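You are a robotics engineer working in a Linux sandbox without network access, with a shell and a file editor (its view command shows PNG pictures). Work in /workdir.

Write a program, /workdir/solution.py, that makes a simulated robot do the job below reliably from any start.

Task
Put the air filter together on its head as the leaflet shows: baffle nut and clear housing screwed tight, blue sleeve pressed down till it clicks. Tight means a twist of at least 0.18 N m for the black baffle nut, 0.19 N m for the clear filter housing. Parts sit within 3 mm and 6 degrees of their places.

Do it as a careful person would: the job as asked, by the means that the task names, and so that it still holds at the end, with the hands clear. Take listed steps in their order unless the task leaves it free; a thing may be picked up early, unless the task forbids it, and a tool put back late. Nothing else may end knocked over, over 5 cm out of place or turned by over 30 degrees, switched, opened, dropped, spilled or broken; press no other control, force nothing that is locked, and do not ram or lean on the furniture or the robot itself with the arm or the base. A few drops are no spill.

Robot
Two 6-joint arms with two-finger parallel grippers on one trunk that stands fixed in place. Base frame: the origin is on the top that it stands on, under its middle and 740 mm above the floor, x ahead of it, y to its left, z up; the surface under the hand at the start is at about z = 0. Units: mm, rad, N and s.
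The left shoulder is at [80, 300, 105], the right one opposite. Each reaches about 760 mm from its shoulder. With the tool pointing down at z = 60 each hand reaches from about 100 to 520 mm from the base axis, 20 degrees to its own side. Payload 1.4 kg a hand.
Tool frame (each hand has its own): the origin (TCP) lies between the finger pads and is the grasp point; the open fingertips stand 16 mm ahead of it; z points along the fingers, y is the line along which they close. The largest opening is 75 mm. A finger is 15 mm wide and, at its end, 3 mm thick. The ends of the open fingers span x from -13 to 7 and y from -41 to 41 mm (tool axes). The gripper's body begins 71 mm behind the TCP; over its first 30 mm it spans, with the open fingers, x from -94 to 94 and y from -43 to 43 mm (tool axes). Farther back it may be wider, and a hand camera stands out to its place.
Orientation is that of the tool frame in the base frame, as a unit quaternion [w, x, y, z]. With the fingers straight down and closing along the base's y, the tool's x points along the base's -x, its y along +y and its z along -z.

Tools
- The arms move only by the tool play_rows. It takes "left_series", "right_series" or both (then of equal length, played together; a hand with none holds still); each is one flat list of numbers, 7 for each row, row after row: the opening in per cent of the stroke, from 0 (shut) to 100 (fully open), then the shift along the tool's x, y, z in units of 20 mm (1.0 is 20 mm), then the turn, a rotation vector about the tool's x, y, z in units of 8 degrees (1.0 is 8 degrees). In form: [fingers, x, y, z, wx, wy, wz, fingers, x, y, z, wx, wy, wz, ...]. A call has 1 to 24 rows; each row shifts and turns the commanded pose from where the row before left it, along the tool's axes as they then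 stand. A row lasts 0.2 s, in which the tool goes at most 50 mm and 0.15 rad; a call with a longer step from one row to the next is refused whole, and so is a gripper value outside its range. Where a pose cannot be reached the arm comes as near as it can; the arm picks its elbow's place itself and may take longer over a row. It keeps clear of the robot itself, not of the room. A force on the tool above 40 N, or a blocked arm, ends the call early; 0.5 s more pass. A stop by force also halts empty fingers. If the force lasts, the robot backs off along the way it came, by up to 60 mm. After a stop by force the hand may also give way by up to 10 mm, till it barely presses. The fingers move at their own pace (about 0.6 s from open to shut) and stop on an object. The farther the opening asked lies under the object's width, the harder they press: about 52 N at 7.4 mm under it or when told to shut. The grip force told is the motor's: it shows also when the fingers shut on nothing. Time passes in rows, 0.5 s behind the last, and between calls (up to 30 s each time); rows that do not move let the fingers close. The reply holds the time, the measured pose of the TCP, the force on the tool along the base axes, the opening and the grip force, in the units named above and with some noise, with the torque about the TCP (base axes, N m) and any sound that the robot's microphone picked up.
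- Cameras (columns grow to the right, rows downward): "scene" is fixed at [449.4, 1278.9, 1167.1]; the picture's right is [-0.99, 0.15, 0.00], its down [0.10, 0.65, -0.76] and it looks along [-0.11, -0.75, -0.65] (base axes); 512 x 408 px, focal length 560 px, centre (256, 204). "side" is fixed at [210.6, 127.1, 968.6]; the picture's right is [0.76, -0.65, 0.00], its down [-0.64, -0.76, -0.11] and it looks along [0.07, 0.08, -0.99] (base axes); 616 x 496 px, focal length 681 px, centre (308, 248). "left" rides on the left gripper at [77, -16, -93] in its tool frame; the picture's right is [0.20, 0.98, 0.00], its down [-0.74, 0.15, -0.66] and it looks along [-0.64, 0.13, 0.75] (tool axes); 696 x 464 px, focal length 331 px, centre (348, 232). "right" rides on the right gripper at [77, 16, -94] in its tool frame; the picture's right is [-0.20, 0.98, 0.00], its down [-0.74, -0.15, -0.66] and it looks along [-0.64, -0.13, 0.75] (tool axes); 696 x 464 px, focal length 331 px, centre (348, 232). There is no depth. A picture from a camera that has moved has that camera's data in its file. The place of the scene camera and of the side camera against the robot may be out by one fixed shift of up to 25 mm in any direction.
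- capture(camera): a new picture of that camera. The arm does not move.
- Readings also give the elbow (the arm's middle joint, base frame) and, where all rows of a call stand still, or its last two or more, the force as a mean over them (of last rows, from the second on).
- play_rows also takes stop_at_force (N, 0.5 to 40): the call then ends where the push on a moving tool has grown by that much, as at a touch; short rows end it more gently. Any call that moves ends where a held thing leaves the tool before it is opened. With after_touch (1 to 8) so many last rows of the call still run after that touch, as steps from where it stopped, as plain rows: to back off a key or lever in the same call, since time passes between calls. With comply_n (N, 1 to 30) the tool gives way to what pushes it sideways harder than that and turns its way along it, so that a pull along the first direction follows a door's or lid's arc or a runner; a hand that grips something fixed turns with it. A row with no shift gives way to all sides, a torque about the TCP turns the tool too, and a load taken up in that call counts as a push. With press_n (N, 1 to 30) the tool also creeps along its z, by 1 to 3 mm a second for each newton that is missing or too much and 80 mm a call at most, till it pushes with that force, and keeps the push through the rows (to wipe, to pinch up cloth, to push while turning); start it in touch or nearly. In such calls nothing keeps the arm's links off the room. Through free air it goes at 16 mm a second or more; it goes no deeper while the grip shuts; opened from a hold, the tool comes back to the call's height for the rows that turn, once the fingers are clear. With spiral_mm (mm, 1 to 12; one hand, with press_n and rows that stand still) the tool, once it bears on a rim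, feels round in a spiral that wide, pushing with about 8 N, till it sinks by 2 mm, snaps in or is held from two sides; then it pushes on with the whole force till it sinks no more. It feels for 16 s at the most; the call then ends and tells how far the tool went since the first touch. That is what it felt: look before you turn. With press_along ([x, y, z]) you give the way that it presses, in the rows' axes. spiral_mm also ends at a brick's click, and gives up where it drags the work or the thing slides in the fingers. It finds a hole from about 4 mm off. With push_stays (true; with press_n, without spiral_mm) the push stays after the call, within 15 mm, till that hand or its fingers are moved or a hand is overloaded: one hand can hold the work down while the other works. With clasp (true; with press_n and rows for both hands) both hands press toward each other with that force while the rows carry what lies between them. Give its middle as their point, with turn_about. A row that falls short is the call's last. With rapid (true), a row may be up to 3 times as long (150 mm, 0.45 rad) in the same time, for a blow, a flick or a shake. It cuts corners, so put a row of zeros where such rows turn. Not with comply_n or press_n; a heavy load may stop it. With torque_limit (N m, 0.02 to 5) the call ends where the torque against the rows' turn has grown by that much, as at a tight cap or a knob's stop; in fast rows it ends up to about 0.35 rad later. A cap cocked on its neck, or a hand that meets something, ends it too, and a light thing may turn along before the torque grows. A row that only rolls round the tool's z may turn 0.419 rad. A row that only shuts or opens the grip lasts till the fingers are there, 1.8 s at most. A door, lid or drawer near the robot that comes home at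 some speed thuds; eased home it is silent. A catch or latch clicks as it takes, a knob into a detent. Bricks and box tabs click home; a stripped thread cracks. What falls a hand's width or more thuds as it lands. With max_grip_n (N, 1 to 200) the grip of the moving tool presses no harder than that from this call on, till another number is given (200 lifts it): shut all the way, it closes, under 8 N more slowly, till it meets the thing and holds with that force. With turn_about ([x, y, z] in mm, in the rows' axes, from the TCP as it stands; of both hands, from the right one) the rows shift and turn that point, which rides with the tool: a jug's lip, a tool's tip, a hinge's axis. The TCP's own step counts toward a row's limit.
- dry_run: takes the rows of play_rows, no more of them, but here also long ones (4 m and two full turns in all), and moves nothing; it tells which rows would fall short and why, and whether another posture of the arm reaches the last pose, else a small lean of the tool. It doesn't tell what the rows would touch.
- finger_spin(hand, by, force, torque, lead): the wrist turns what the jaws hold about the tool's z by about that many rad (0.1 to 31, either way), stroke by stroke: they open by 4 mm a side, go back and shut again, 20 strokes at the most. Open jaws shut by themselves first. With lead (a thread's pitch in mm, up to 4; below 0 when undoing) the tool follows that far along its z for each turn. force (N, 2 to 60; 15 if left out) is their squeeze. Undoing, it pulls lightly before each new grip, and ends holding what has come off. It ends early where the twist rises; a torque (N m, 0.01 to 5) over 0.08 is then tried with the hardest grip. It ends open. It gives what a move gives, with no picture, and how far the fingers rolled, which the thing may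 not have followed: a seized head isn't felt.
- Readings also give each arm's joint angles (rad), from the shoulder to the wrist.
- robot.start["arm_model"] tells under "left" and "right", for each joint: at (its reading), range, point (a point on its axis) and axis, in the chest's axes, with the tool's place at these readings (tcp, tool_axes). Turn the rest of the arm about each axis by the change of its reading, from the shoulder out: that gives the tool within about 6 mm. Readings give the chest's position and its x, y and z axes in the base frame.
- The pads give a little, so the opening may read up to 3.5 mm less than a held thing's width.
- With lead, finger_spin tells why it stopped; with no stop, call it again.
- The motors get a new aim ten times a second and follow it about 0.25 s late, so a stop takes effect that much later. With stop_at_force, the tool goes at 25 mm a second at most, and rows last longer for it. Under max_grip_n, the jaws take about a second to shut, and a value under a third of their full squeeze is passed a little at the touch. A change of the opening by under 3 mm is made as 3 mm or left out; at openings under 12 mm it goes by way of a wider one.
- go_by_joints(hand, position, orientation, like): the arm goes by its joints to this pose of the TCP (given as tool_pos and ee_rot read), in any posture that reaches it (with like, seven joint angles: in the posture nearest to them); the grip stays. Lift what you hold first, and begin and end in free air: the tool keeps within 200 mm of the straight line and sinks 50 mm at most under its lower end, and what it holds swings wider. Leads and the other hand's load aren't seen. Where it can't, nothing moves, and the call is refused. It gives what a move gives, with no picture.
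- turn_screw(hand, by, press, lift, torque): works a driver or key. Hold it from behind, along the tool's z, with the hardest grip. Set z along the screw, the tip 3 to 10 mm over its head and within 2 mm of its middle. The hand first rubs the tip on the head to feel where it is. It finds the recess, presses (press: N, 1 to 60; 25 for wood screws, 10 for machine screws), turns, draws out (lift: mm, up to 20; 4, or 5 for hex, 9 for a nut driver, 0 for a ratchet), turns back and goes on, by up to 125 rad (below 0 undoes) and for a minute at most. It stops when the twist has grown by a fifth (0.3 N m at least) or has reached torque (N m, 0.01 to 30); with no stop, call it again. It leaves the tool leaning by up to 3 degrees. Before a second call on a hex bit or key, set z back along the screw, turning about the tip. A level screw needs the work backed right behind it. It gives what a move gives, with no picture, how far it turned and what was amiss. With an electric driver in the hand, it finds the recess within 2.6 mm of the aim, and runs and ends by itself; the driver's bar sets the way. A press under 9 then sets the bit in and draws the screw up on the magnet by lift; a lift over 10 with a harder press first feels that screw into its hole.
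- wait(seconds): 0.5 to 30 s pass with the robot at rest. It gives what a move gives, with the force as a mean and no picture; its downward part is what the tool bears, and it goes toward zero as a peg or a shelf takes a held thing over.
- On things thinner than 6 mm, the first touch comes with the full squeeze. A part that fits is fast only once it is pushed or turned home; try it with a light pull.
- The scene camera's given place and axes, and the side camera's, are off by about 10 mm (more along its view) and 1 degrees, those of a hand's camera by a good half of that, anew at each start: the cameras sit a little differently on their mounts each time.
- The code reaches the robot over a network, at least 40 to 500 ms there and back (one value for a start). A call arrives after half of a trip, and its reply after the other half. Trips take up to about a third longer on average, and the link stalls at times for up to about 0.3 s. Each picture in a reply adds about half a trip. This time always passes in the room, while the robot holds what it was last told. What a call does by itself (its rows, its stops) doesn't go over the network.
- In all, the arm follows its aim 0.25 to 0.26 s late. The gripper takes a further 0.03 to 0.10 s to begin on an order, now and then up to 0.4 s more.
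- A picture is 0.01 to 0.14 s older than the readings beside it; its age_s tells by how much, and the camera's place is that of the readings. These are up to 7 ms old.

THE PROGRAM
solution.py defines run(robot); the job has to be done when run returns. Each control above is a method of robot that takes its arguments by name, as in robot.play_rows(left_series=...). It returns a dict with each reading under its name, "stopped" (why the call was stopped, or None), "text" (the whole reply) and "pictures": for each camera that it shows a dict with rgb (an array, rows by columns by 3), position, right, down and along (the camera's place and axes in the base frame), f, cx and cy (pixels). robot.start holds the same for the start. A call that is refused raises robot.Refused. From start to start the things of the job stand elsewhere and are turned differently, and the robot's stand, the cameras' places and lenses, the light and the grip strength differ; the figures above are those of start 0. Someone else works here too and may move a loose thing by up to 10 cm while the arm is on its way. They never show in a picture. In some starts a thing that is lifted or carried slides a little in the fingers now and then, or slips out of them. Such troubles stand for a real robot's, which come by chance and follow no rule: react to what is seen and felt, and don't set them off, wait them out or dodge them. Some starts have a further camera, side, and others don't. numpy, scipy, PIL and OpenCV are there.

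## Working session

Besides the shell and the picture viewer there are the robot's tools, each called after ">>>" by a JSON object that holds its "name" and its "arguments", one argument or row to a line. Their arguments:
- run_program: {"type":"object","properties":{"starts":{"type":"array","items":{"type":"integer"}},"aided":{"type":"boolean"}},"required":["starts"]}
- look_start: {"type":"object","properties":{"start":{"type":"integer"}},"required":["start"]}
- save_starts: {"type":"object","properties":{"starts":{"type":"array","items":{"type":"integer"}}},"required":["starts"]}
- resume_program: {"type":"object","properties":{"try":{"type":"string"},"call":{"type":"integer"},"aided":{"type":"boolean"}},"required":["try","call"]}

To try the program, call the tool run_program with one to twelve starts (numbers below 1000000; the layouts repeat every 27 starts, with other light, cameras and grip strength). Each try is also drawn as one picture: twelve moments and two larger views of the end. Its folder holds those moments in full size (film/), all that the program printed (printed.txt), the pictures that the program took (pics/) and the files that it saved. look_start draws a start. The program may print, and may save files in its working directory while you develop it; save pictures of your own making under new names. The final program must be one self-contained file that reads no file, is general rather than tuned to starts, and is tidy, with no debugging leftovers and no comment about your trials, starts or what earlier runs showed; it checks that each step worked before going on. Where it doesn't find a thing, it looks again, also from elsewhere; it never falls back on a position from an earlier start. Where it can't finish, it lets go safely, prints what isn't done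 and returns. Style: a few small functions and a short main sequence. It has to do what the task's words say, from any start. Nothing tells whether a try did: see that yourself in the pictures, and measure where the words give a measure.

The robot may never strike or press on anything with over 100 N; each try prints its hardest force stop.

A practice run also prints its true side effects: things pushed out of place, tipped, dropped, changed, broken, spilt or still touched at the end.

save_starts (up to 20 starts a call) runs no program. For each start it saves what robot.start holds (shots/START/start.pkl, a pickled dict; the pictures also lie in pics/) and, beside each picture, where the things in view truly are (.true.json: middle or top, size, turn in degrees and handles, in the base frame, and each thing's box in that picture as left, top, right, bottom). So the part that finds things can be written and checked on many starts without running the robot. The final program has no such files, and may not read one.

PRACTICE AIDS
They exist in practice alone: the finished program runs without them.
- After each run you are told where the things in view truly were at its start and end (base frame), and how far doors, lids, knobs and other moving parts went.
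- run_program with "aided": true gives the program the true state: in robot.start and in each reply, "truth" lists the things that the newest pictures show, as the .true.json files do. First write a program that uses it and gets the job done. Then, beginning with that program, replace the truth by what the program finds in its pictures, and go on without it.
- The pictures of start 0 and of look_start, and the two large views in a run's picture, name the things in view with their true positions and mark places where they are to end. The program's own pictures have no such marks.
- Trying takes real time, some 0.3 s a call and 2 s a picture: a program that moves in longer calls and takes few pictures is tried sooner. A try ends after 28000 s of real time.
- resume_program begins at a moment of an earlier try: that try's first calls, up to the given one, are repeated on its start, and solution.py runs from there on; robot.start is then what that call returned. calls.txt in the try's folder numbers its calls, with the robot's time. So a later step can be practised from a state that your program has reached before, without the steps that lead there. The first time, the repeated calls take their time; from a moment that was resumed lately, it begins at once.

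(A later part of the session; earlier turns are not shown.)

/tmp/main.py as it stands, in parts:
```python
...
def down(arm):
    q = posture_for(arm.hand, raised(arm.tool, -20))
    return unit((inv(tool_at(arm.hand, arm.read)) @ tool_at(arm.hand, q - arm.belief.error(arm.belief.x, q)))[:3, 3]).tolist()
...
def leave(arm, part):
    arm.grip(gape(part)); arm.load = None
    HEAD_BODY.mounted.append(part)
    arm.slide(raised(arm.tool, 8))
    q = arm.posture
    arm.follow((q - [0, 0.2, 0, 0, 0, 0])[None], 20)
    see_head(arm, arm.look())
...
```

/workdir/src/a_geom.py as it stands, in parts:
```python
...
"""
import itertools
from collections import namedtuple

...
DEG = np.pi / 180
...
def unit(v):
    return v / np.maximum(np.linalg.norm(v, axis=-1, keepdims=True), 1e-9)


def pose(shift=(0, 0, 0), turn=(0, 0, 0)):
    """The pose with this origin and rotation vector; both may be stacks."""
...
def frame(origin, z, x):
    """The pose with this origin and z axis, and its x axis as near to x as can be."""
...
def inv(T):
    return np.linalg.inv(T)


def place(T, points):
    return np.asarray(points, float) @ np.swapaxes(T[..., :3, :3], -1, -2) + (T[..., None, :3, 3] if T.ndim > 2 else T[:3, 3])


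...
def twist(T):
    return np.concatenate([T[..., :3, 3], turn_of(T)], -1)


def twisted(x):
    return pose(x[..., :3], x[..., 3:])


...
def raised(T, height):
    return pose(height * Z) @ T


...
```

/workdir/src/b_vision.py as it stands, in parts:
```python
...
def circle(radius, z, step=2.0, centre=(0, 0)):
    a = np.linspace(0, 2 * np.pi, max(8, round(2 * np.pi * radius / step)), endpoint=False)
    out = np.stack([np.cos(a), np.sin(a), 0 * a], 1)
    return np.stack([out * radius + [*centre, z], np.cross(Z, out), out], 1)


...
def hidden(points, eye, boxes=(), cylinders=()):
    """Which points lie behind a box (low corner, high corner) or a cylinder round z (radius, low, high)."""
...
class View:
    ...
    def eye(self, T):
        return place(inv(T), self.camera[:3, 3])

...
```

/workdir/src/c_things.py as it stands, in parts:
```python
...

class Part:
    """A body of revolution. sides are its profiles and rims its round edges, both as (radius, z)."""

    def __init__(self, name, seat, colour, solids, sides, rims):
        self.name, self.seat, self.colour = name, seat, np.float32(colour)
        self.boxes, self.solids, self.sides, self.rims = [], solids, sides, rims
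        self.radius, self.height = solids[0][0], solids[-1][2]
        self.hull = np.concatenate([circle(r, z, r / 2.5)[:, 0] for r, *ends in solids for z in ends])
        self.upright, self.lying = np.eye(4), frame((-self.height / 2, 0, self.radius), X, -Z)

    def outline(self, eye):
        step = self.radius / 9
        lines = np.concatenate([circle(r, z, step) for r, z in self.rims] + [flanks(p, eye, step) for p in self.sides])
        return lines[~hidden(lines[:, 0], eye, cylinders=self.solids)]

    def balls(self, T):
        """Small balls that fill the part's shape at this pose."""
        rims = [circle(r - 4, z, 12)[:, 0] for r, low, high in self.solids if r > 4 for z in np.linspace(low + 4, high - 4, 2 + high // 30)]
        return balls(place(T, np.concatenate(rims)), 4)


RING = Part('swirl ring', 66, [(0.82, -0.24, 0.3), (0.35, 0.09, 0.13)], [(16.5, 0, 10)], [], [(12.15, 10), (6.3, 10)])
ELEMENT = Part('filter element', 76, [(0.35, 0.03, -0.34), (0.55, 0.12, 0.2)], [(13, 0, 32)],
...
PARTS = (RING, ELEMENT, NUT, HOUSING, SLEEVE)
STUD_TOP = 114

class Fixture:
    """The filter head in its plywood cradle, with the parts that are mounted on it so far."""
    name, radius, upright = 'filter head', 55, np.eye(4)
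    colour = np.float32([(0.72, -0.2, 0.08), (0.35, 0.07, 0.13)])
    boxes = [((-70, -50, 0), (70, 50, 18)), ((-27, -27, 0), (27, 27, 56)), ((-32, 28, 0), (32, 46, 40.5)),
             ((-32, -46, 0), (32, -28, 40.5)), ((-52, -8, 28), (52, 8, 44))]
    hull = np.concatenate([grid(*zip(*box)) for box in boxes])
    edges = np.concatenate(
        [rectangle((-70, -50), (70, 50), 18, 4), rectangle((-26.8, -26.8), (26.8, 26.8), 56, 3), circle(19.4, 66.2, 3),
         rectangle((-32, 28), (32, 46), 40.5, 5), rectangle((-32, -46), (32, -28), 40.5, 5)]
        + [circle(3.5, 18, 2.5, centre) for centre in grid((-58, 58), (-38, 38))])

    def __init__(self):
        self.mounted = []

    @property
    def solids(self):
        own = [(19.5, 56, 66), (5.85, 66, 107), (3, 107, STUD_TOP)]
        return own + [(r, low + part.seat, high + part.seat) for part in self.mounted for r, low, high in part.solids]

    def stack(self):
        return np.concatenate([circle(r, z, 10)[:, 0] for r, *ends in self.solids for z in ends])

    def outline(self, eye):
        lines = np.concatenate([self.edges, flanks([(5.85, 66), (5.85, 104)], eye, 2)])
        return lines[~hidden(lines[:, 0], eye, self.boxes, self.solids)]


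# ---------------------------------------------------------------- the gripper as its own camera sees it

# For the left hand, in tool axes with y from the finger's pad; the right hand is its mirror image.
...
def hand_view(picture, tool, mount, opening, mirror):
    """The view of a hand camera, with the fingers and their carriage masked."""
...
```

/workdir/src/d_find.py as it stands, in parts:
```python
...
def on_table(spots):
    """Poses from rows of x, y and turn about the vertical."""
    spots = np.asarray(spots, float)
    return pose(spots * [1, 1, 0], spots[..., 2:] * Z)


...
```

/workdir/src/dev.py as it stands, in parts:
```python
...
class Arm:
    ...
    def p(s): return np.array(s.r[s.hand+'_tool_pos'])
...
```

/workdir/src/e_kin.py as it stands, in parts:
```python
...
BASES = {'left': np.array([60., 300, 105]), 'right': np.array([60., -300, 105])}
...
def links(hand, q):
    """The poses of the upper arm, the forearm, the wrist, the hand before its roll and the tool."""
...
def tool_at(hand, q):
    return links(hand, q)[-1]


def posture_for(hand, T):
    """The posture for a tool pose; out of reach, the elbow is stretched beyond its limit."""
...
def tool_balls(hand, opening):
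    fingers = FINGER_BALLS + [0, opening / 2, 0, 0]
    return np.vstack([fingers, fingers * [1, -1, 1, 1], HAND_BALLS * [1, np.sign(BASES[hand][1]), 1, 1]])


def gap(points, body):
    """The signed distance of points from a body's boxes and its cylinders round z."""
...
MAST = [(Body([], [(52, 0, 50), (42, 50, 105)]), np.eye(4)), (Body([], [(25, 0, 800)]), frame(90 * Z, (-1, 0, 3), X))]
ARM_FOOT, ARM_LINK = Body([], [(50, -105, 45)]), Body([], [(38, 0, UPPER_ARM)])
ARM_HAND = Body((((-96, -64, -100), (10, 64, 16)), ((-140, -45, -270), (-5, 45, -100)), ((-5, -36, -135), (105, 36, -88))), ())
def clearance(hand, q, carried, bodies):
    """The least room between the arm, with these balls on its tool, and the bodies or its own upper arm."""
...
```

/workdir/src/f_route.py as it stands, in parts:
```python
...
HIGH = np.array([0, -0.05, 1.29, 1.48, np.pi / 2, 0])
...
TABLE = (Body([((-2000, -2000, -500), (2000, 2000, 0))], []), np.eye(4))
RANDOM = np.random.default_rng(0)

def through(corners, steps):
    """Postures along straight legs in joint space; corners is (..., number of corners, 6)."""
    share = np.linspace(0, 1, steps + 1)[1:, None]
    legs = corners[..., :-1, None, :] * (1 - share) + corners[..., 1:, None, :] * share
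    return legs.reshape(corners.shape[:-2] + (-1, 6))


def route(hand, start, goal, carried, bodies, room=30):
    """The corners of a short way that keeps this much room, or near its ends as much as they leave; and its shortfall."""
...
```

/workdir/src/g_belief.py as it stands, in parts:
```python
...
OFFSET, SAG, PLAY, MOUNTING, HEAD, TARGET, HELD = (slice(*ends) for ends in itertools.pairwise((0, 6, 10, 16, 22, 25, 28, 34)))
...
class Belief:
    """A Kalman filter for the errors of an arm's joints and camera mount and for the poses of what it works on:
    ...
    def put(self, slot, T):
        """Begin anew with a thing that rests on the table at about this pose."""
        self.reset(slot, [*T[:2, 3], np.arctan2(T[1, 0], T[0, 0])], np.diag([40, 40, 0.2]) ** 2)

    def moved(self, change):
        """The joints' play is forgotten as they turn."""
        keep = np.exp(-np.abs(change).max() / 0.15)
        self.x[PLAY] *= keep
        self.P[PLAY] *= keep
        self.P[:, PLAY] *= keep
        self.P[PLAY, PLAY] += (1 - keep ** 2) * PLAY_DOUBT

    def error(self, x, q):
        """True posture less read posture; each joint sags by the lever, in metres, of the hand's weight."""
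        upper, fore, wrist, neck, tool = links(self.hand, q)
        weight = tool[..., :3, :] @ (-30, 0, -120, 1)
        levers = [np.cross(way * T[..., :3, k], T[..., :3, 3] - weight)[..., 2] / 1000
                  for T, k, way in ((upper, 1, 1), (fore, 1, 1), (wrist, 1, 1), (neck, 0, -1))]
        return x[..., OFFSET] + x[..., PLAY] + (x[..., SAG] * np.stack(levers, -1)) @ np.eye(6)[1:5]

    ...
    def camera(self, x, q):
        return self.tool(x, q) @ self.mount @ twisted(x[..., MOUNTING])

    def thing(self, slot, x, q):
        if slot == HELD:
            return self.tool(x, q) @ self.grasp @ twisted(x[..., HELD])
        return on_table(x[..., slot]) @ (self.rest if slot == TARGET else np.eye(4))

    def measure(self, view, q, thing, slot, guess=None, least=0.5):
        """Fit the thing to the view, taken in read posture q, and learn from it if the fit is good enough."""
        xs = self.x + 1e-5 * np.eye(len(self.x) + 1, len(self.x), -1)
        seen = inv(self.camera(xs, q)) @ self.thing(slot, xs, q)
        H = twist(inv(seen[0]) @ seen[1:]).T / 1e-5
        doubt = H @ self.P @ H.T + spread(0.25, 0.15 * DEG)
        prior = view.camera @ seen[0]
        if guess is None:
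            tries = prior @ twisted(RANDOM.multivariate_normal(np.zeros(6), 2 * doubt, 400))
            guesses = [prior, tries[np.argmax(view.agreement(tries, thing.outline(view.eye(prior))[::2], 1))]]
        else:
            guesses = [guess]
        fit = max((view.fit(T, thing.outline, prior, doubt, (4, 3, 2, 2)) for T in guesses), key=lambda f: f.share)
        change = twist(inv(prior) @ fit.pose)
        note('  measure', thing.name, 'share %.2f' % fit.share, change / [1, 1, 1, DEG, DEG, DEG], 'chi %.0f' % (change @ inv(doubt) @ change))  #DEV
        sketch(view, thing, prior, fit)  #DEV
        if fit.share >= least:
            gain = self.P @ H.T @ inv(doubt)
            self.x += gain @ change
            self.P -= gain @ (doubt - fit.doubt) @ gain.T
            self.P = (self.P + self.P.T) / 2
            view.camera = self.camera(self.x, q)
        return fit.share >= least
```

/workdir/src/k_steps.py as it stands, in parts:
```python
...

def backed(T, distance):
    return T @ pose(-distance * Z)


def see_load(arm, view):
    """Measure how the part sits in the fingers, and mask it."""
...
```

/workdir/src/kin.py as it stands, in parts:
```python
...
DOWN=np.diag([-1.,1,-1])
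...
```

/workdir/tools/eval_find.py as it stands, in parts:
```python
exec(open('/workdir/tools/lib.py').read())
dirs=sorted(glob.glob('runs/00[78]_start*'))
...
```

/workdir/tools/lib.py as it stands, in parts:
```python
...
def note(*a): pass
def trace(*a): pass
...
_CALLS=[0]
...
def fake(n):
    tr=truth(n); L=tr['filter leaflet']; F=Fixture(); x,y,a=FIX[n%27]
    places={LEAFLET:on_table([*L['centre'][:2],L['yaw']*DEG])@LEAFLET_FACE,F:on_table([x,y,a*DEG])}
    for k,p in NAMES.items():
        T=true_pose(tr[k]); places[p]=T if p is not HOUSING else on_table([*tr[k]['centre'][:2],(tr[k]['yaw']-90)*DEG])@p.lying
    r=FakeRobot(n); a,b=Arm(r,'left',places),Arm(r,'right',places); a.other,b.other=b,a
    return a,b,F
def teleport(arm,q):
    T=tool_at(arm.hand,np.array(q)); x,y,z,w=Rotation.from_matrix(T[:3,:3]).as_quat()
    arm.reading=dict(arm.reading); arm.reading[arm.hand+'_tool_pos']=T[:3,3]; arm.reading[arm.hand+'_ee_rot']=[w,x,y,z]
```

```bash
cd /workdir && python3 - <<'E'
s=open('src/c_things.py').read()
old=s[s.index("class Part:"):s.index("    def outline(self, eye):\n        step")]
new='''class Part:
    """A body of revolution. solids are cylinders (radius, low, high); sides are its profiles and rims its round
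    edges, both as (radius, z). heights tells where on its axis it is gripped, and how high its lower face stands
    when it is clear of the stack, when it has been caught by its guide and when it is seated."""

    def __init__(self, name, heights, colour, solids, sides, rims, rests):
        self.name, (self.hold, self.entry, self.caught, self.seat), self.colour = name, heights, np.float32(colour)
        self.boxes, self.solids, self.sides, self.rims = [], solids, sides, rims
        self.radius, self.height = solids[0][0], solids[-1][2]
        self.hull = np.concatenate([circle(r, z, r / 2.5)[:, 0] for r, *ends in solids for z in ends])
        ways = {'upright': np.eye(4), 'lying': frame((-self.height / 2, 0, self.radius), X, -Z),
                'flipped': frame(self.height * Z, -Z, X)}
        self.rests = [ways[rest] for rest in rests.split()]

'''
s=s.replace(old,new)
old=s[s.index("RING = Part("):s.index("STUD_TOP = ")]
new='''RING = Part('swirl ring', (3, 119, 110, 66), [(0.82, -0.24, 0.3), (0.35, 0.09, 0.13)], [(16.5, 0, 10)],
            [], [(12.15, 10), (6.3, 10)], 'upright')
ELEMENT = Part('filter element', (20, 119, 110, 76), [(0.35, 0.03, -0.34), (0.55, 0.12, 0.2)], [(13, 0, 32)],
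               [[(13, 0), (13, 32)]], [(13, 0.3), (13, 31.7), (6.3, 31.8), (6.3, 0.2)], 'upright lying')
NUT = Part('baffle nut', (2.5, 119, 116, 108), [(-0.28, -0.23, 0.3), (0.4, 0.08, 0.1)], [(15.7, 0, 9), (14, 9, 12)],
           [[(15.7, 0), (15.7, 9)]], [(15.7, 0), (15.7, 9), (14, 12), (3.2, 12)], 'upright')
HOUSING = Part('filter housing', (55, 127, 70, 56), [(0.65, -0.31, 0.32), (0.4, 0.08, 0.1)], [(23, 0, 78), (15, 78, 86), (5, 86, 100)],
               [[(23, 0), (23, 74), (21, 81), (15, 86), (8, 88)], [(5.5, 88), (5.5, 93)], [(2.5, 93), (2.5, 100)]],
               [(23, 0), (23, 10)], 'lying upright')
SLEEVE = Part('guard sleeve', (50, 163, 110, 56), [(-0.15, -0.5, 0.7), (0.9, 0.2, 0.22)], [(27, 0, 62)],
              [[(27, 0), (27, 62)]], [(27, 0), (27, 62), (23.5, 62), (23.5, 0)], 'upright lying')
PARTS, THREADED = (RING, ELEMENT, NUT, HOUSING, SLEEVE), (NUT, HOUSING)
'''
s=s.replace(old,new)
s=s.replace("name, radius, upright = 'filter head', 55, np.eye(4)","name, radius, rests = 'filter head', 55, [np.eye(4)]")
s=s.replace("""        return lines[~hidden(lines[:, 0], eye, self.boxes, self.solids)]
""","""        return lines[~hidden(lines[:, 0], eye, self.boxes, self.solids)]


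FIXTURE = Fixture()
""")
open('src/c_things.py','w').write(s)

s=open('src/g_belief.py').read()
s=s.replace("np.zeros(6), 2 * doubt, 400","np.zeros(6), 2 * doubt, 800")
s=s.replace('''"""Fit the thing to the view, taken in read posture q, and learn from it if the fit is good enough."""''','''"""Fit the thing to the view, taken in read posture q. If the fit is good enough, learn from it and tell its share."""''')
s=s.replace('''        if fit.share >= least:
            gain = self.P @ H.T @ inv(doubt)
            self.x += gain @ change
            self.P -= gain @ (doubt - fit.doubt) @ gain.T
            self.P = (self.P + self.P.T) / 2
            view.camera = self.camera(self.x, q)
        return fit.share >= least''','''        if fit.share < least:
            return 0
        gain = self.P @ H.T @ inv(doubt)
        self.x += gain @ change
        self.P -= gain @ (doubt - fit.doubt) @ gain.T
        self.P = (self.P + self.P.T) / 2
        return fit.share''')
s=s.replace("def measure(self, view, q, thing, slot, guess=None, least=0.5):","def measure(self, view, thing, slot, guess=None, least=0.4):")
s=s.replace("Fit the thing to the view, taken in read posture q. If","Fit the thing to a hand camera's view. If")
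s=s.replace("inv(self.camera(xs, q)) @ self.thing(slot, xs, q)","inv(self.camera(xs, view.read)) @ self.thing(slot, xs, view.read)")
open('src/g_belief.py','w').write(s)
s=open('src/a_geom.py').read()
s=s.replace("import itertools\n","import copy\nimport itertools\n")
s+='''

def backed(T, distance):
    return T @ pose(-np.multiply.outer(distance, Z))
'''
s=s.replace("return pose(height * Z) @ T","return pose(np.multiply.outer(height, Z)) @ T")
open('src/a_geom.py','w').write(s)
E
cat > src/h_arm.py <<'E'


# ---------------------------------------------------------------- driving an arm

class Trouble(Exception):
    """A step did not work."""


class Arm:
    """One arm, moved in true poses. places maps each thing on the table to its pose; both arms share it."""

    def __init__(self, robot, hand, places):
        self.robot, self.hand, self.places, self.belief = robot, hand, places, Belief(hand)
        self.mirror, self.reading, self.aperture = np.sign(BASES[hand][1]), robot.start, 75
        self.load, self.other, self.ready = None, None, False

    @property
    def read(self):
        w, *xyz = self.reading[self.hand + '_ee_rot']
        return posture_for(self.hand, pose(self.reading[self.hand + '_tool_pos'], Rotation.from_quat([*xyz, w]).as_rotvec()))

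    @property
    def posture(self):
        return self.read + self.belief.error(self.belief.x, self.read)

    @property
    def tool(self):
        return tool_at(self.hand, self.posture)

    @property
    def opening(self):
        return self.reading[self.hand + '_opening']

    def as_read(self, postures):
        return postures - self.belief.error(self.belief.x, postures)

    def slack(self, postures):
        return slack(postures - self.belief.x[OFFSET])

    def where(self, slot):
        return self.belief.thing(slot, self.belief.x, self.read)

    def bodies(self, without=None):
        """All that the arm must keep clear of."""
        upper, fore, _, _, tool = links(self.other.hand, self.other.posture)
        arm = [(ARM_FOOT, pose(BASES[self.other.hand])), (ARM_LINK, upper), (ARM_LINK, fore), (ARM_HAND, tool)]
        return MAST + arm + [(thing, T) for thing, T in self.places.items() if thing is not without]

    def carried(self):
        own = tool_balls(self.hand, self.opening)
        return own if self.load is None else np.vstack([own, self.load.balls(inv(self.tool) @ self.where(HELD))])

    def play(self, steps, **options):
        """Play steps of the tool (shift and turn in its own axes); returns why it stopped early, if it did."""
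        rows = np.column_stack([np.full(len(steps), self.aperture / 0.75), np.divide(steps, [20] * 3 + [8 * DEG] * 3)])
        for first in range(0, len(rows), 24):
            before, options[self.hand + '_series'] = self.read, rows[first:first + 24].ravel().tolist()
            self.reading = self.robot.play_rows(**options)
            self.belief.moved(self.read - before)
            trace(self, 'play_rows', options)  #DEV
            stopped = self.reading['stopped']
            if self.load and (self.opening < 2 * self.load.radius - 8 or 'left the tool' in (stopped or '')):
                part, self.load = self.load, None
                raise Trouble(f'the {part.name} slipped out of the fingers')
            if stopped:
                return stopped

    def follow(self, postures, pace=35, **options):
        """Go through these true postures, at so many mm a row."""
        q = np.vstack([self.read, self.as_read(postures)])
        q = np.vstack([q[0], through(q, -(-60 // len(postures)))])
        T = tool_at(self.hand, q)
        steps = twist(inv(T[:-1]) @ T[1:])
        effort = np.maximum(np.linalg.norm(steps[:, :3], axis=1), 300 * np.linalg.norm(steps[:, 3:], axis=1)) / pace
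        rows = np.r_[0, np.cumsum(effort + 1e-9)]
        marks = np.linspace(0, rows[-1], int(rows[-1]) + 2)
        T = tool_at(self.hand, np.column_stack([np.interp(marks, rows, joint) for joint in q.T]))
        return self.play(twist(inv(T[:-1]) @ T[1:]), **options)

    def slide(self, goal, pace=15):
        """Go straight to a true pose of the tool."""
        start = self.tool
        if self.follow(posture_for(self.hand, start @ twisted(SHARES[:, None] * twist(inv(start) @ goal))), pace):
            raise Trouble('the hand met something')

    def settle(self, goal, within=1.0):
        """Go straight to a true pose, and make up for what the soft joints leave."""
        for _ in range(3):
            if np.linalg.norm(twist(inv(self.tool) @ goal) * [1, 1, 1, 60, 60, 60]) > within:
                self.slide(goal)

    def travel(self, goal):
        """Go to a true posture by a free way."""
        corners, shortfall = route(self.hand, self.posture, goal, self.carried(), self.bodies())
        note('travel', self.hand, goal, len(corners), 'short %.0f' % shortfall)  #DEV
        if shortfall > 22:
            raise Trouble('there is no free way')
        if self.follow(corners[1:]):
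            raise Trouble('the arm was stopped on its way')

    def withdraw(self, distance=80):
        """Draw the hand back: along its fingers, upward or from the shoulder, whichever is freest."""
        lines = np.array([backed(self.tool, distance * SHARES), raised(self.tool, distance * SHARES)])
        ways = np.vstack([posture_for(self.hand, lines), [self.posture - np.outer(distance * SHARES / 330, np.eye(6)[1])]])
        room = clearance(self.hand, ways, self.carried(), self.bodies() + [TABLE])
        merit = np.minimum(room, 20).mean(1) + room.min(1) + 300 * np.minimum(self.slack(ways).min(1), 0)
        note('withdraw', merit)  #DEV
        self.follow(ways[merit.argmax()], 20)

    def pressing(self, force):
        """The options of a call that presses straight down."""
        lower = tool_at(self.hand, self.as_read(posture_for(self.hand, raised(self.tool, -20))))
        return {'press_n': force, 'press_along': unit((inv(tool_at(self.hand, self.read)) @ lower)[:3, 3]).tolist()}

    def press(self, force, rows, **options):
        return self.play(np.zeros((rows, 6)), **self.pressing(force), **options)

    def grip(self, aperture, force=60):
        self.aperture, self.load = aperture, None
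        self.play(np.zeros((1, 6)), max_grip_n=force)

    def picture(self):
        _CALLS[0] += 1  #DEV
        return self.robot.capture(camera=self.hand)['pictures'][self.hand]

    def look(self):
        view = hand_view(self.picture(), self.tool, self.belief.mount, self.opening, self.mirror)
        view.read = self.read
        return self.corrected(view)

    def corrected(self, view):
        """The view, with its camera where the arm now believes it to have been."""
        view.camera = self.belief.camera(self.belief.x, view.read)
        return view
E
sed -i 's/^RANDOM = np.random.default_rng(0)/RANDOM = np.random.default_rng(0)\nSHARES = np.linspace(0.1, 1, 10)/' src/f_route.py
cat > src/i_plan.py <<'E'


# ---------------------------------------------------------------- choosing grasps
# The fingers close across a part's axis. A grasp has a spin about that axis, and a tilt of the fingers against it.

TILTS = np.array([0, 7, 15, 22, 30, 37, 45, 55, 65, 77, 90, 103, 115, 125, 135]) * DEG
TILTS = np.r_[TILTS, -TILTS[1:]]
SPINS = np.arange(0, 360, 12) * DEG
HOVER, FIRST_TURN = 85, 1.0
Move = namedtuple('Move', 'merit arm tilt spin spot')


def spun(T, spin):
    return T @ pose(turn=np.multiply.outer(spin, Z))


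def grasp_of(part, tilt):
    """The tool's pose in the part's frame; a flat part is held by the very tips of the fingers."""
    tilt = np.asarray(tilt, float)[..., None]
    if part.height < 20:
        hold, pad = np.where(np.cos(tilt) < 0, part.height - part.hold, part.hold), (1 + 5 * np.sin(tilt) * np.sign(np.cos(tilt))) * X + 16 * Z
    else:
        hold, pad = part.hold, 8 * Z - X
    return pose(hold * Z, -tilt * Y) @ DOWN @ pose(-pad)


def gape(part):
    return min(2 * part.radius + 18, 75)


def merits(arm, part, ways):
    """How good each of these ways (rows of tool poses) is for the open hand; -inf where it cannot be gone."""
    q, own = posture_for(arm.hand, ways), tool_balls(arm.hand, gape(part))
    ease = arm.slack(q).min(-1)
    heights = ways[..., 2, :3] @ own[:, :3].T + ways[..., 2, 3:] - own[:, 3]
    above = (heights + np.where(own[:, 2] > -20, 20, 0)).min((-1, -2))
    merit, fit = np.full(ease.shape, -np.inf), (ease > 0.04) & (heights.min((-1, -2)) > 0.3) & (above > 3)
    if fit.any():
        room = np.minimum(clearance(arm.hand, q[fit], own, arm.bodies(part)).min(-1), above[fit])
        cost = 12 / np.clip(room, 1, 20) + 0.1 / np.minimum(ease[fit], 0.25) + 0.1 * np.abs(q[fit][:, 0, 5])
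        merit[fit] = np.where(room > 3, -cost - 4 * np.abs(ways[fit][:, 0, 2, 1]), -np.inf)
    return merit


def tools_at(T, grasps):
    """The tool's poses for a part at T, by grasp and by spin."""
    return spun(T, SPINS) @ grasps[:, None]


def reach_merits(arm, part, T, grasps):
    """By grasp and spin: how good it is to come along the fingers to a part at T."""
    return merits(arm, part, backed(tools_at(T, grasps)[:, :, None], np.array([0, 30, HOVER])))


def head_merits(arm, part, grasps):
    """By grasp and spin: how good it is to lower the part onto the head, and to start its thread if it has one."""
    stops = [(part.entry + 6, 0), ((part.entry + part.seat) / 2, 0), (part.seat, 0)]
    stops += [(part.seat, -FIRST_TURN / 2), (part.seat, -FIRST_TURN)] * (part in THREADED)
    return merits(arm, part, np.stack([tools_at(spun(raised(arm.places[FIXTURE], z), turn), grasps) for z, turn in stops], 2))


def best_move(arm, take, put, spot=None):
    total = take.max(1) + put.max(1) - 0.6 * np.abs(TILTS)
    k = total.argmax()
    return Move(total[k], arm, TILTS[k], SPINS[take[k].argmax()], spot)


def free_spots(arm, part):
    """Poses, in random order, at which the part could rest well within the arm's reach and clear of other things."""
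    swing, out = RANDOM.uniform(-1.3, 0.7, 300) * arm.mirror, RANDOM.uniform(230, 480, 300)
    points = BASES[arm.hand] * [1, 1, 0] + np.column_stack([out * np.cos(swing), out * np.sin(swing), 0 * out])
    room = np.minimum.reduce([gap(place(inv(T), points + 30 * Z), body) for body, T in arm.bodies(part)])
    spots = on_table(points + np.outer(RANDOM.uniform(0, 2 * np.pi, 300), Z))[room > 35 + max(part.radius, part.height / 2)]
    return [spot @ part.rests[k % len(part.rests)] for k, spot in enumerate(spots)]


def plan_move(arm, part, helpers):
    """How to take the part to the head, or else how one of the helpers sets it down where that can be done."""
    grasps = grasp_of(part, TILTS)
    takes, head = {a: reach_merits(a, part, arm.places[part], grasps) for a in {arm, *helpers}}, head_merits(arm, part, grasps)
    best = best_move(arm, takes[arm], head)
    helpers = [helper for helper in helpers if takes[helper].max() > -np.inf]
    for tried, spot in enumerate(free_spots(arm, part)[:120] if helpers else ()):
        if best.merit > -9 - tried / 10:
            break
        onward = best_move(arm, reach_merits(arm, part, spot, grasps), head)
        for helper in helpers if onward.merit > best.merit else ():
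            first = best_move(helper, takes[helper], reach_merits(helper, part, spot, grasps), spot)
            best = max(best, first._replace(merit=first.merit + onward.merit), key=lambda move: move.merit)
    return best


def plan_stroke(arm, part, T):
    """The tilt, first spin and length of the longest clockwise stroke on a part at T."""
    tilts = TILTS[np.abs(TILTS) < 50 * DEG]
    free = merits(arm, part, tools_at(T, grasp_of(part, tilts))[:, :, None]) > -6
    steps = np.cumprod([np.roll(free, k, 1) for k in range(len(SPINS))], 0).sum(0) - 1
    row, first = np.unravel_index(np.argmax(steps - 3 * np.abs(tilts)[:, None]), steps.shape)
    return tilts[row], SPINS[first], steps[row, first] * SPINS[1]
E
cat > /tmp/t1.py <<'E'
exec(open('/workdir/tools/lib.py').read())
import time
for n in range(int(sys.argv[1]),27,2):
    a,b,F=fake(n); teleport(a,HIGH); line=f'{n:2d}'; t0=time.time()
    for part in PARTS:
        m=plan_move(a,part,[a]); tag=''
        if m.merit==-np.inf: m=plan_move(a,part,[a,b]); tag='R'
        line+=f' | {m.merit:5.1f} {m.tilt/DEG:4.0f} '+(tag+'via'+('L' if m.spot[2,2]==0 else 'U') if m.spot is not None else '    ')
        del a.places[part]; F.mounted.append(part)
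        if part in THREADED:
            t,s,l=plan_stroke(a,part,raised(a.places[F],part.seat)); line+=f' ({t/DEG:.0f},{l/DEG:.0f})'
    print(line,'%.0fs'%(time.time()-t0),flush=True)
E
python3 - <<'E'
s=open('/workdir/tools/lib.py').read()
s=s.replace("F=Fixture(); x,y,a","F=FIXTURE; F.mounted=[]; x,y,a").replace("@p.lying","@p.rests[0]")
open('/workdir/tools/lib.py','w').write(s)
E
mkdir -p old; mv src/j_look.py src/k_steps.py src/kin.py src/dev.py old/
(python3 /tmp/t1.py 0 > /tmp/e0 & python3 /tmp/t1.py 1 > /tmp/e1; wait); sort -n /tmp/e0 /tmp/e1
```

```text
 0 |  -3.2    7      |  -2.6    7      |  -2.5    7      (-7,252) |  -6.3   90 viaL (-7,240) |  -3.9   22      0s
 1 |  -3.2    7      |  -2.6    7      |  -2.5    7      (-7,252) |  -8.4  103 viaL (-7,240) |  -2.7   30      0s
 2 |  -3.3    7      |  -2.6    7      |  -2.5    7      (0,228) |  -3.3   65      (0,228) |  -2.8   37      0s
 3 |  -3.5   22      |  -2.6   15      |  -2.6    7      (0,240) |  -3.3   55      (0,240) |  -2.7   30      0s
 4 |  -3.3    7      |  -2.5   15      |  -2.7   22      (0,228) |  -8.9   77 viaL (0,228) |  -2.7   30      0s
 5 |  -3.7   22      |  -3.2    7      |  -3.7   22      (0,240) |  -4.6   65      (0,240) |  -2.7   30      0s
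 6 |  -3.6    7      |  -2.5   15      |  -2.6   15      (0,240) |  -8.9   77      (0,240) |  -2.7   30      0s
 7 |  -3.3    7      |  -2.5   15      |  -2.6   15      (0,240) |  -4.3   77      (0,240) |  -2.7   30      0s
 8 |  -3.3    7      |  -2.5   15      |  -2.6    7      (0,240) |  -5.1  -45 viaU (0,240) |  -2.7   30      0s
 9 |  -3.3    7      |  -2.6   15      |  -2.6   15      (0,240) |  -3.9   77      (0,240) |  -2.7   30      0s
10 |  -3.2    7      |  -2.5    7      |  -2.7    7      (0,240) |  -inf    0      (0,240) |  -2.7   30      0s
11 |  -3.3   15      |  -2.9    7      |  -2.7   22      (0,228) |  -5.1  -45 viaU (0,228) |  -2.7   30      0s
12 |  -3.3   15      |  -2.5   15      |  -2.6   15      (0,240) | -10.2  103 viaL (0,240) |  -2.7   30      0s
13 |  -3.3   15      |  -2.5   15      |  -2.6    7      (0,240) |  -4.1   77      (0,240) |  -2.7   30      0s
14 |  -3.3    7      |  -2.6   15      |  -2.6    7      (0,228) |  -3.9   65      (0,228) |  -2.7   30      0s
15 |  -3.2    7      |  -2.5    7      |  -3.7   15      (0,240) |  -2.9   55      (-7,240) |  -2.7   30      0s
16 |  -3.3   15      |  -2.6   15      |  -2.6   15      (0,228) |  -4.3   77      (0,228) |  -2.7   30      0s
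17 |  -3.5   15      |  -2.5    7      |  -2.5    7      (0,240) |  -4.1   55      (0,240) |  -2.7   30      0s
18 |  -3.3    7      |  -2.5   15      |  -2.6   15      (0,240) |  -5.1  -45 viaU (0,240) |  -2.8   22      0s
19 |  -3.6   30      |  -2.5   15      |  -2.6   15      (0,240) |  -8.0  103 viaL (0,228) |  -2.7   30      0s
20 |  -3.3    7      |  -2.6   15      |  -2.6   15      (0,240) |  -7.5  103 viaL (0,240) |  -2.8   45      0s
21 |  -3.3    7      |  -2.5    7      |  -2.5    7      (-7,252) |  -5.1  -45 viaU (-7,252) |  -2.7   30      0s
22 |  -3.3    7      |  -2.5   15      |  -2.7   15      (0,228) |  -3.9   65      (0,228) |  -2.7   30      0s
23 |  -3.2    7      |  -2.5    7      |  -2.5    7      (0,240) |  -7.3   65      (-7,240) |  -3.1   22      0s
24 |  -3.3    7      |  -2.5   15      |  -2.7   22      (0,228) |  -8.0  115 viaL (0,228) |  -2.7   30      0s
25 |  -3.3    7      |  -2.5   15      |  -2.6   15      (0,228) |  -5.1  -45 viaU (0,228) |  -2.7   30      0s
26 |  -3.5   22      |  -2.7   22      |  -inf    0      (30,144) |  -4.1   77      (37,156) |  -2.8   37      0s
```

```bash
cd /workdir; ls; wc -l src/* tools/* old/*; cat src/a_geom.py src/b_vision.py
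```

```text
old
pics
runs
shots
solution.py
src
start0
tools
view
   80 src/a_geom.py
  179 src/b_vision.py
  126 src/c_things.py
   73 src/d_find.py
   96 src/e_kin.py
   45 src/f_route.py
   78 src/g_belief.py
  134 src/h_arm.py
   99 src/i_plan.py
    7 tools/build.py
   15 tools/common.py
   44 tools/devhooks.py
   16 tools/eval_find.py
    4 tools/lg
   53 tools/lib.py
   15 tools/sheet.py
   15 tools/zoom.py
   47 old/dev.py
  102 old/j_look.py
   62 old/k_steps.py
   34 old/kin.py
 1324 total
"""Assemble the air filter: swirl ring, element, baffle nut, housing, guard sleeve.

Lengths are in mm, angles in rad, poses are 4 x 4 matrices. A part's frame has its origin in the middle of the face
that goes down on the head and z along its axis. The fixture's frame stands on the table under the stud.
"""
import copy
import itertools
from collections import namedtuple

import cv2
import numpy as np
from scipy.spatial.transform import Rotation

DEG = np.pi / 180
X, Y, Z = np.eye(3)


# ---------------------------------------------------------------- geometry

def unit(v):
    return v / np.maximum(np.linalg.norm(v, axis=-1, keepdims=True), 1e-9)


def pose(shift=(0, 0, 0), turn=(0, 0, 0)):
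    """The pose with this origin and rotation vector; both may be stacks."""
    shift, turn = np.broadcast_arrays(np.asarray(shift, float), np.asarray(turn, float))
    T = np.zeros(shift.shape[:-1] + (4, 4))
    T[..., :3, :3] = Rotation.from_rotvec(turn.reshape(-1, 3).copy()).as_matrix().reshape(T[..., :3, :3].shape)
    T[..., :3, 3], T[..., 3, 3] = shift, 1
    return T


def frame(origin, z, x):
    """The pose with this origin and z axis, and its x axis as near to x as can be."""
    z = unit(np.asarray(z, float))
    y = unit(np.cross(z, x))
    T = np.eye(4)
    T[:3] = np.column_stack([np.cross(y, z), y, z, origin])
    return T


def inv(T):
    return np.linalg.inv(T)


def place(T, points):
    return np.asarray(points, float) @ np.swapaxes(T[..., :3, :3], -1, -2) + (T[..., None, :3, 3] if T.ndim > 2 else T[:3, 3])


def turn_of(T):
    return Rotation.from_matrix(T[..., :3, :3]).as_rotvec()


def twist(T):
    return np.concatenate([T[..., :3, 3], turn_of(T)], -1)


def twisted(x):
    return pose(x[..., :3], x[..., 3:])


def spread(shift, turn):
    """The covariance of a pose that may be off by so much."""
    return np.diag(np.r_[np.ones(3) * shift, np.ones(3) * turn] ** 2)


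def raised(T, height):
    return pose(np.multiply.outer(height, Z)) @ T


def angle(a, b):
    return float(np.arccos(np.clip(unit(a) @ unit(b), -1, 1)))


def grid(*axes):
    return np.array(list(itertools.product(*axes)), float)


def backed(T, distance):
    return T @ pose(-np.multiply.outer(distance, Z))


# ---------------------------------------------------------------- fitting outlines to pictures
# An outline is an array (n, 3, 3): for each sample its point, its tangent and a vector that points out of the body.

def segment(a, b, out, step=3.0):
    a, b = np.asarray(a, float), np.asarray(b, float)
    n = max(1, round(np.linalg.norm(b - a) / step))
    points = a + (b - a) * ((np.arange(n) + 0.5) / n)[:, None]
    return np.stack(np.broadcast_arrays(points, unit(b - a), np.asarray(out, float)), 1)


def circle(radius, z, step=2.0, centre=(0, 0)):
    a = np.linspace(0, 2 * np.pi, max(8, round(2 * np.pi * radius / step)), endpoint=False)
    out = np.stack([np.cos(a), np.sin(a), 0 * a], 1)
    return np.stack([out * radius + [*centre, z], np.cross(Z, out), out], 1)


def rectangle(low, high, z, step):
    corners = [(low[0], low[1], z), (high[0], low[1], z), (high[0], high[1], z), (low[0], high[1], z)]
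    return np.concatenate([segment(corners[i - 1], corners[i], out, step) for i, out in enumerate((-X, -Y, X, Y))])


def flanks(profile, eye, step=2.0):
    """The two sides of a body of revolution round z, given as (radius, z) from the bottom up, as the eye sees them."""
    sides = [np.zeros((0, 3, 3))]
    for (r0, z0), (r1, z1) in zip(profile, profile[1:]):
        slope = (r1 - r0) / (z1 - z0)
        cosine = (r0 + slope * (eye[2] - z0)) / max(np.hypot(*eye[:2]), 1e-6)
        for a in np.arctan2(eye[1], eye[0]) + np.array([1, -1]) * np.arccos(cosine) if abs(cosine) < 1 else ():
            out = np.array([np.cos(a), np.sin(a), 0])
            sides.append(segment(r0 * out + z0 * Z, r1 * out + z1 * Z, out - slope * Z, step))
    return np.concatenate(sides)


def hidden(points, eye, boxes=(), cylinders=()):
    """Which points lie behind a box (low corner, high corner) or a cylinder round z (radius, low, high)."""
    ray = eye - points
    ray[np.abs(ray) < 1e-6] = 1e-6
    blocked = np.zeros(len(points), bool)
    least = 0.8 / np.linalg.norm(ray, axis=1)
    for low, high in boxes:
        a, b = (np.add(low, 0.2) - points) / ray, (np.subtract(high, 0.2) - points) / ray
        blocked |= np.minimum(np.maximum(a, b).min(1), 1) > np.maximum(np.minimum(a, b).max(1), least)
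    for radius, low, high in cylinders:
        a, b = (low + 0.2 - points[:, 2]) / ray[:, 2], (high - 0.2 - points[:, 2]) / ray[:, 2]
        flat = (ray[:, :2] ** 2).sum(1)
        middle = -(points[:, :2] * ray[:, :2]).sum(1) / flat
        half = np.sqrt(np.maximum(middle ** 2 - ((points[:, :2] ** 2).sum(1) - (radius - 0.2) ** 2) / flat, 0))
        leave = np.minimum(np.minimum(np.maximum(a, b), middle + half), 1)
        blocked |= leave > np.maximum(np.maximum(np.minimum(a, b), middle - half), least)
    return blocked


WOOD = np.float32([4.6, 0.26, -0.36])
Fit = namedtuple('Fit', 'pose doubt share')


class View:
    """A picture, the pose of its camera and a mask of the pixels that are not covered by the hand.

    A pixel's tint is its log brightness, its log of red over green and its log of blue over green.
    """

    def __init__(self, picture, camera=None):
        self.rgb = np.ascontiguousarray(picture['rgb'][..., :3], np.float32)
        self.smooth = cv2.GaussianBlur(self.rgb, (0, 0), 0.8)
        self.f, self.centre = picture['f'], np.array([picture['cx'], picture['cy']]) - 0.5
        self.camera = frame(picture['position'], picture['along'], picture['right']) if camera is None else camera
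        self.free = np.ones(self.rgb.shape[:2], np.uint8)
        self.contrast, self.fields = None, {}

    def project(self, T, points):
        local = place(inv(self.camera) @ T, points)
        return local[..., :2] / np.maximum(local[..., 2:], 1) * self.f + self.centre

    def rays(self, pixels):
        flat = (np.asarray(pixels, float) - self.centre) / self.f
        return unit(np.concatenate([flat, np.ones_like(flat[..., :1])], -1)) @ self.camera[:3, :3].T

    def on_level(self, pixels, height):
        """Where the pixels' rays meet a level plane; far away for rays that never do."""
        rays = self.rays(pixels)
        return self.camera[:3, 3] + rays * (height - self.camera[2, 3]) / np.minimum(rays[..., 2:], -1e-3)

    def eye(self, T):
        return place(inv(T), self.camera[:3, 3])

    def sample(self, image, pixels):
        flat = pixels.reshape(-1, 2).astype(np.float32)
        padded = np.resize(flat, (-(-len(flat) // 256), 256, 2))
        values = cv2.remap(image, padded, None, cv2.INTER_LINEAR if image.dtype == np.float32 else cv2.INTER_NEAREST)
        return values.reshape((-1,) + image.shape[2:])[:len(flat)].reshape(pixels.shape[:-1] + image.shape[2:])

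    def patch(self, T, points, margin=0):
        """A mask of the hull of the points, widened by so many pixels."""
        hull = cv2.convexHull(np.clip(self.project(T, points), -4000, 4000).round().astype(np.int32))
        mask = cv2.fillConvexPoly(np.zeros_like(self.free), hull, 1)
        return cv2.polylines(mask, [hull], True, 1, 2 * margin + 1) > 0

    def cover(self, T, points, margin=3):
        self.free[self.patch(T, points, margin)] = 0

    def trace(self, T, outline):
        """The outline's pixels, and their unit normals, pointing out of the body."""
        at, along, out = (self.project(T, outline[:, 0] + 0.1 * v) for v in (0, outline[:, 1], outline[:, 2]))
        normal = unit((along - at)[..., ::-1] * [1, -1])
        return at, normal * np.where((normal * (out - at)).sum(-1, keepdims=True) < 0, -1, 1)

    def field(self, blur):
        """The direction of the edges at each pixel, as the doubled angle's cosine and sine times their clarity."""
        if blur not in self.fields:
            level = np.log(self.smooth + 25)
            gx, gy = (cv2.Sobel(level, cv2.CV_32F, *d, scale=1 / 8) for d in ((1, 0), (0, 1)))
            xx, xy, yy = (gx * gx).sum(2), (gx * gy).sum(2), (gy * gy).sum(2)
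            both = np.dstack([xx - yy, 2 * xy]) / (xx + yy + 0.035 ** 2)[..., None]
            self.fields[blur] = cv2.GaussianBlur(both, (0, 0), blur) if blur else both
        return self.fields[blur]

    def agreement(self, T, outline, blur=0):
        """How well edges run along the outline, from 0 (chance) to 1, for one pose or a stack of them."""
        at, n = self.trace(T, outline)
        field, seen = self.sample(self.field(blur), at), self.sample(self.free, at)
        along = field[..., 0] * (n[..., 0] ** 2 - n[..., 1] ** 2) + field[..., 1] * 2 * n[..., 0] * n[..., 1]
        return (along * seen).sum(-1) / np.maximum(seen.sum(-1), 0.35 * len(outline))

    def nearest_edges(self, at, normal, reach, polarity=None):
        """For each pixel: the offset along its normal to the likeliest edge, and a weight for it."""
        steps = np.arange(-reach - 1.5, reach + 1.6, 0.5)
        line = at[:, None] + steps[:, None] * normal[:, None]
        side = normal[:, None, ::-1] * [1, -1]
        profile = sum(self.sample(self.smooth, line + k * side) for k in (-1, 0, 1)) / 3
        slope = (profile[:, 2:] - profile[:, :-2]) / (profile.mean((1, 2), keepdims=True) + 25)
        strength = np.linalg.norm(slope, axis=2) if polarity is None else np.maximum(slope @ polarity, 0)
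        before, peak, after = strength[:, :-2], strength[:, 1:-1], strength[:, 2:]
        offsets = steps[2:-2]
        merit = (peak >= before) * (peak >= after) * np.sqrt(peak) * np.exp(-0.7 * (offsets / reach) ** 2)
        pick = np.arange(len(at)), merit.argmax(1)
        fine = 0.25 * (after - before)[pick] / np.maximum((2 * peak - before - after)[pick], 1e-6)
        clear = self.sample(self.free, line).min(1) * (merit[pick] > 0)
        return offsets[pick[1]] + np.clip(fine, -0.5, 0.5), clear * peak[pick] ** 2 / (peak[pick] ** 2 + 0.05 ** 2)

    def fit(self, T, outline_of, prior, doubt, reaches=(6, 4, 3, 2, 2), polarity=None):
        """Draw the pose T onto the picture's edges; outline_of(eye) gives the outline.

        doubt is the covariance of the prior pose, as shift and turn in its own axes. Returns the pose, its
        covariance and the share of the visible outline that lies on edges.
        """
        x, stiff = twist(inv(prior) @ T), inv(doubt)
        nudges = np.vstack([np.zeros(6), np.diag([1e-2] * 3 + [1e-4] * 3)])
        for reach in reaches:
            poses = prior @ twisted(x + nudges)
            outline = outline_of(self.eye(poses[0]))
            at, normal = self.trace(poses[0], outline)
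            miss, weight = self.nearest_edges(at, normal, reach, polarity)
            slopes = ((self.project(poses[1:], outline[:, 0]) - at) * normal).sum(-1).T / nudges.sum(0)
            step = np.zeros(6)
            for scale in (reach, reach / 2, reach / 4, reach / 4):
                w = weight / (1 + ((miss - slopes @ step) / scale) ** 2) ** 2 / (0.5 + reach / 4) ** 2
                firmness = slopes.T * w @ slopes + stiff
                step = np.linalg.solve(firmness, slopes.T * w @ miss - stiff @ x)
            x += step
        seen = self.sample(self.free, at).sum()
        share = (weight * (np.abs(miss - slopes @ step) < 0.9)).sum() / max(seen, 0.35 * len(outline), 1)
        return Fit(prior @ twisted(x), inv(firmness), share)

    def likeness(self, colour):
        """How near each pixel comes to a colour: a tint less that of the table's wood nearby, and its spread."""
        if self.contrast is None:
            level = np.log(self.smooth + 8)
            tint = np.dstack([level.mean(2), level[..., 0] - level[..., 1], level[..., 2] - level[..., 1]])
            brown = (np.abs(tint[..., 1:] - WOOD[1:]) < (0.14, 0.18)).all(2)
            tint -= np.median(tint[brown], 0) if brown.any() else WOOD
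            wood = (np.abs(tint) < (0.7, 0.09, 0.14)).all(2).astype(np.float32)[..., None]
            shade = cv2.blur(cv2.blur(np.dstack([tint * wood, wood]), (35, 35)), (35, 35))
            self.contrast = tint - shade[..., :3] / (shade[..., 3:] + 0.05)
        near = np.exp(-0.5 * (((self.contrast - colour[0]) / colour[1]) ** 2).sum(2))
        like_wood = np.exp(-0.5 * ((self.contrast[..., 1:] / np.float32([0.06, 0.09])) ** 2).sum(2))
        return near * (1 - like_wood) * self.free
```

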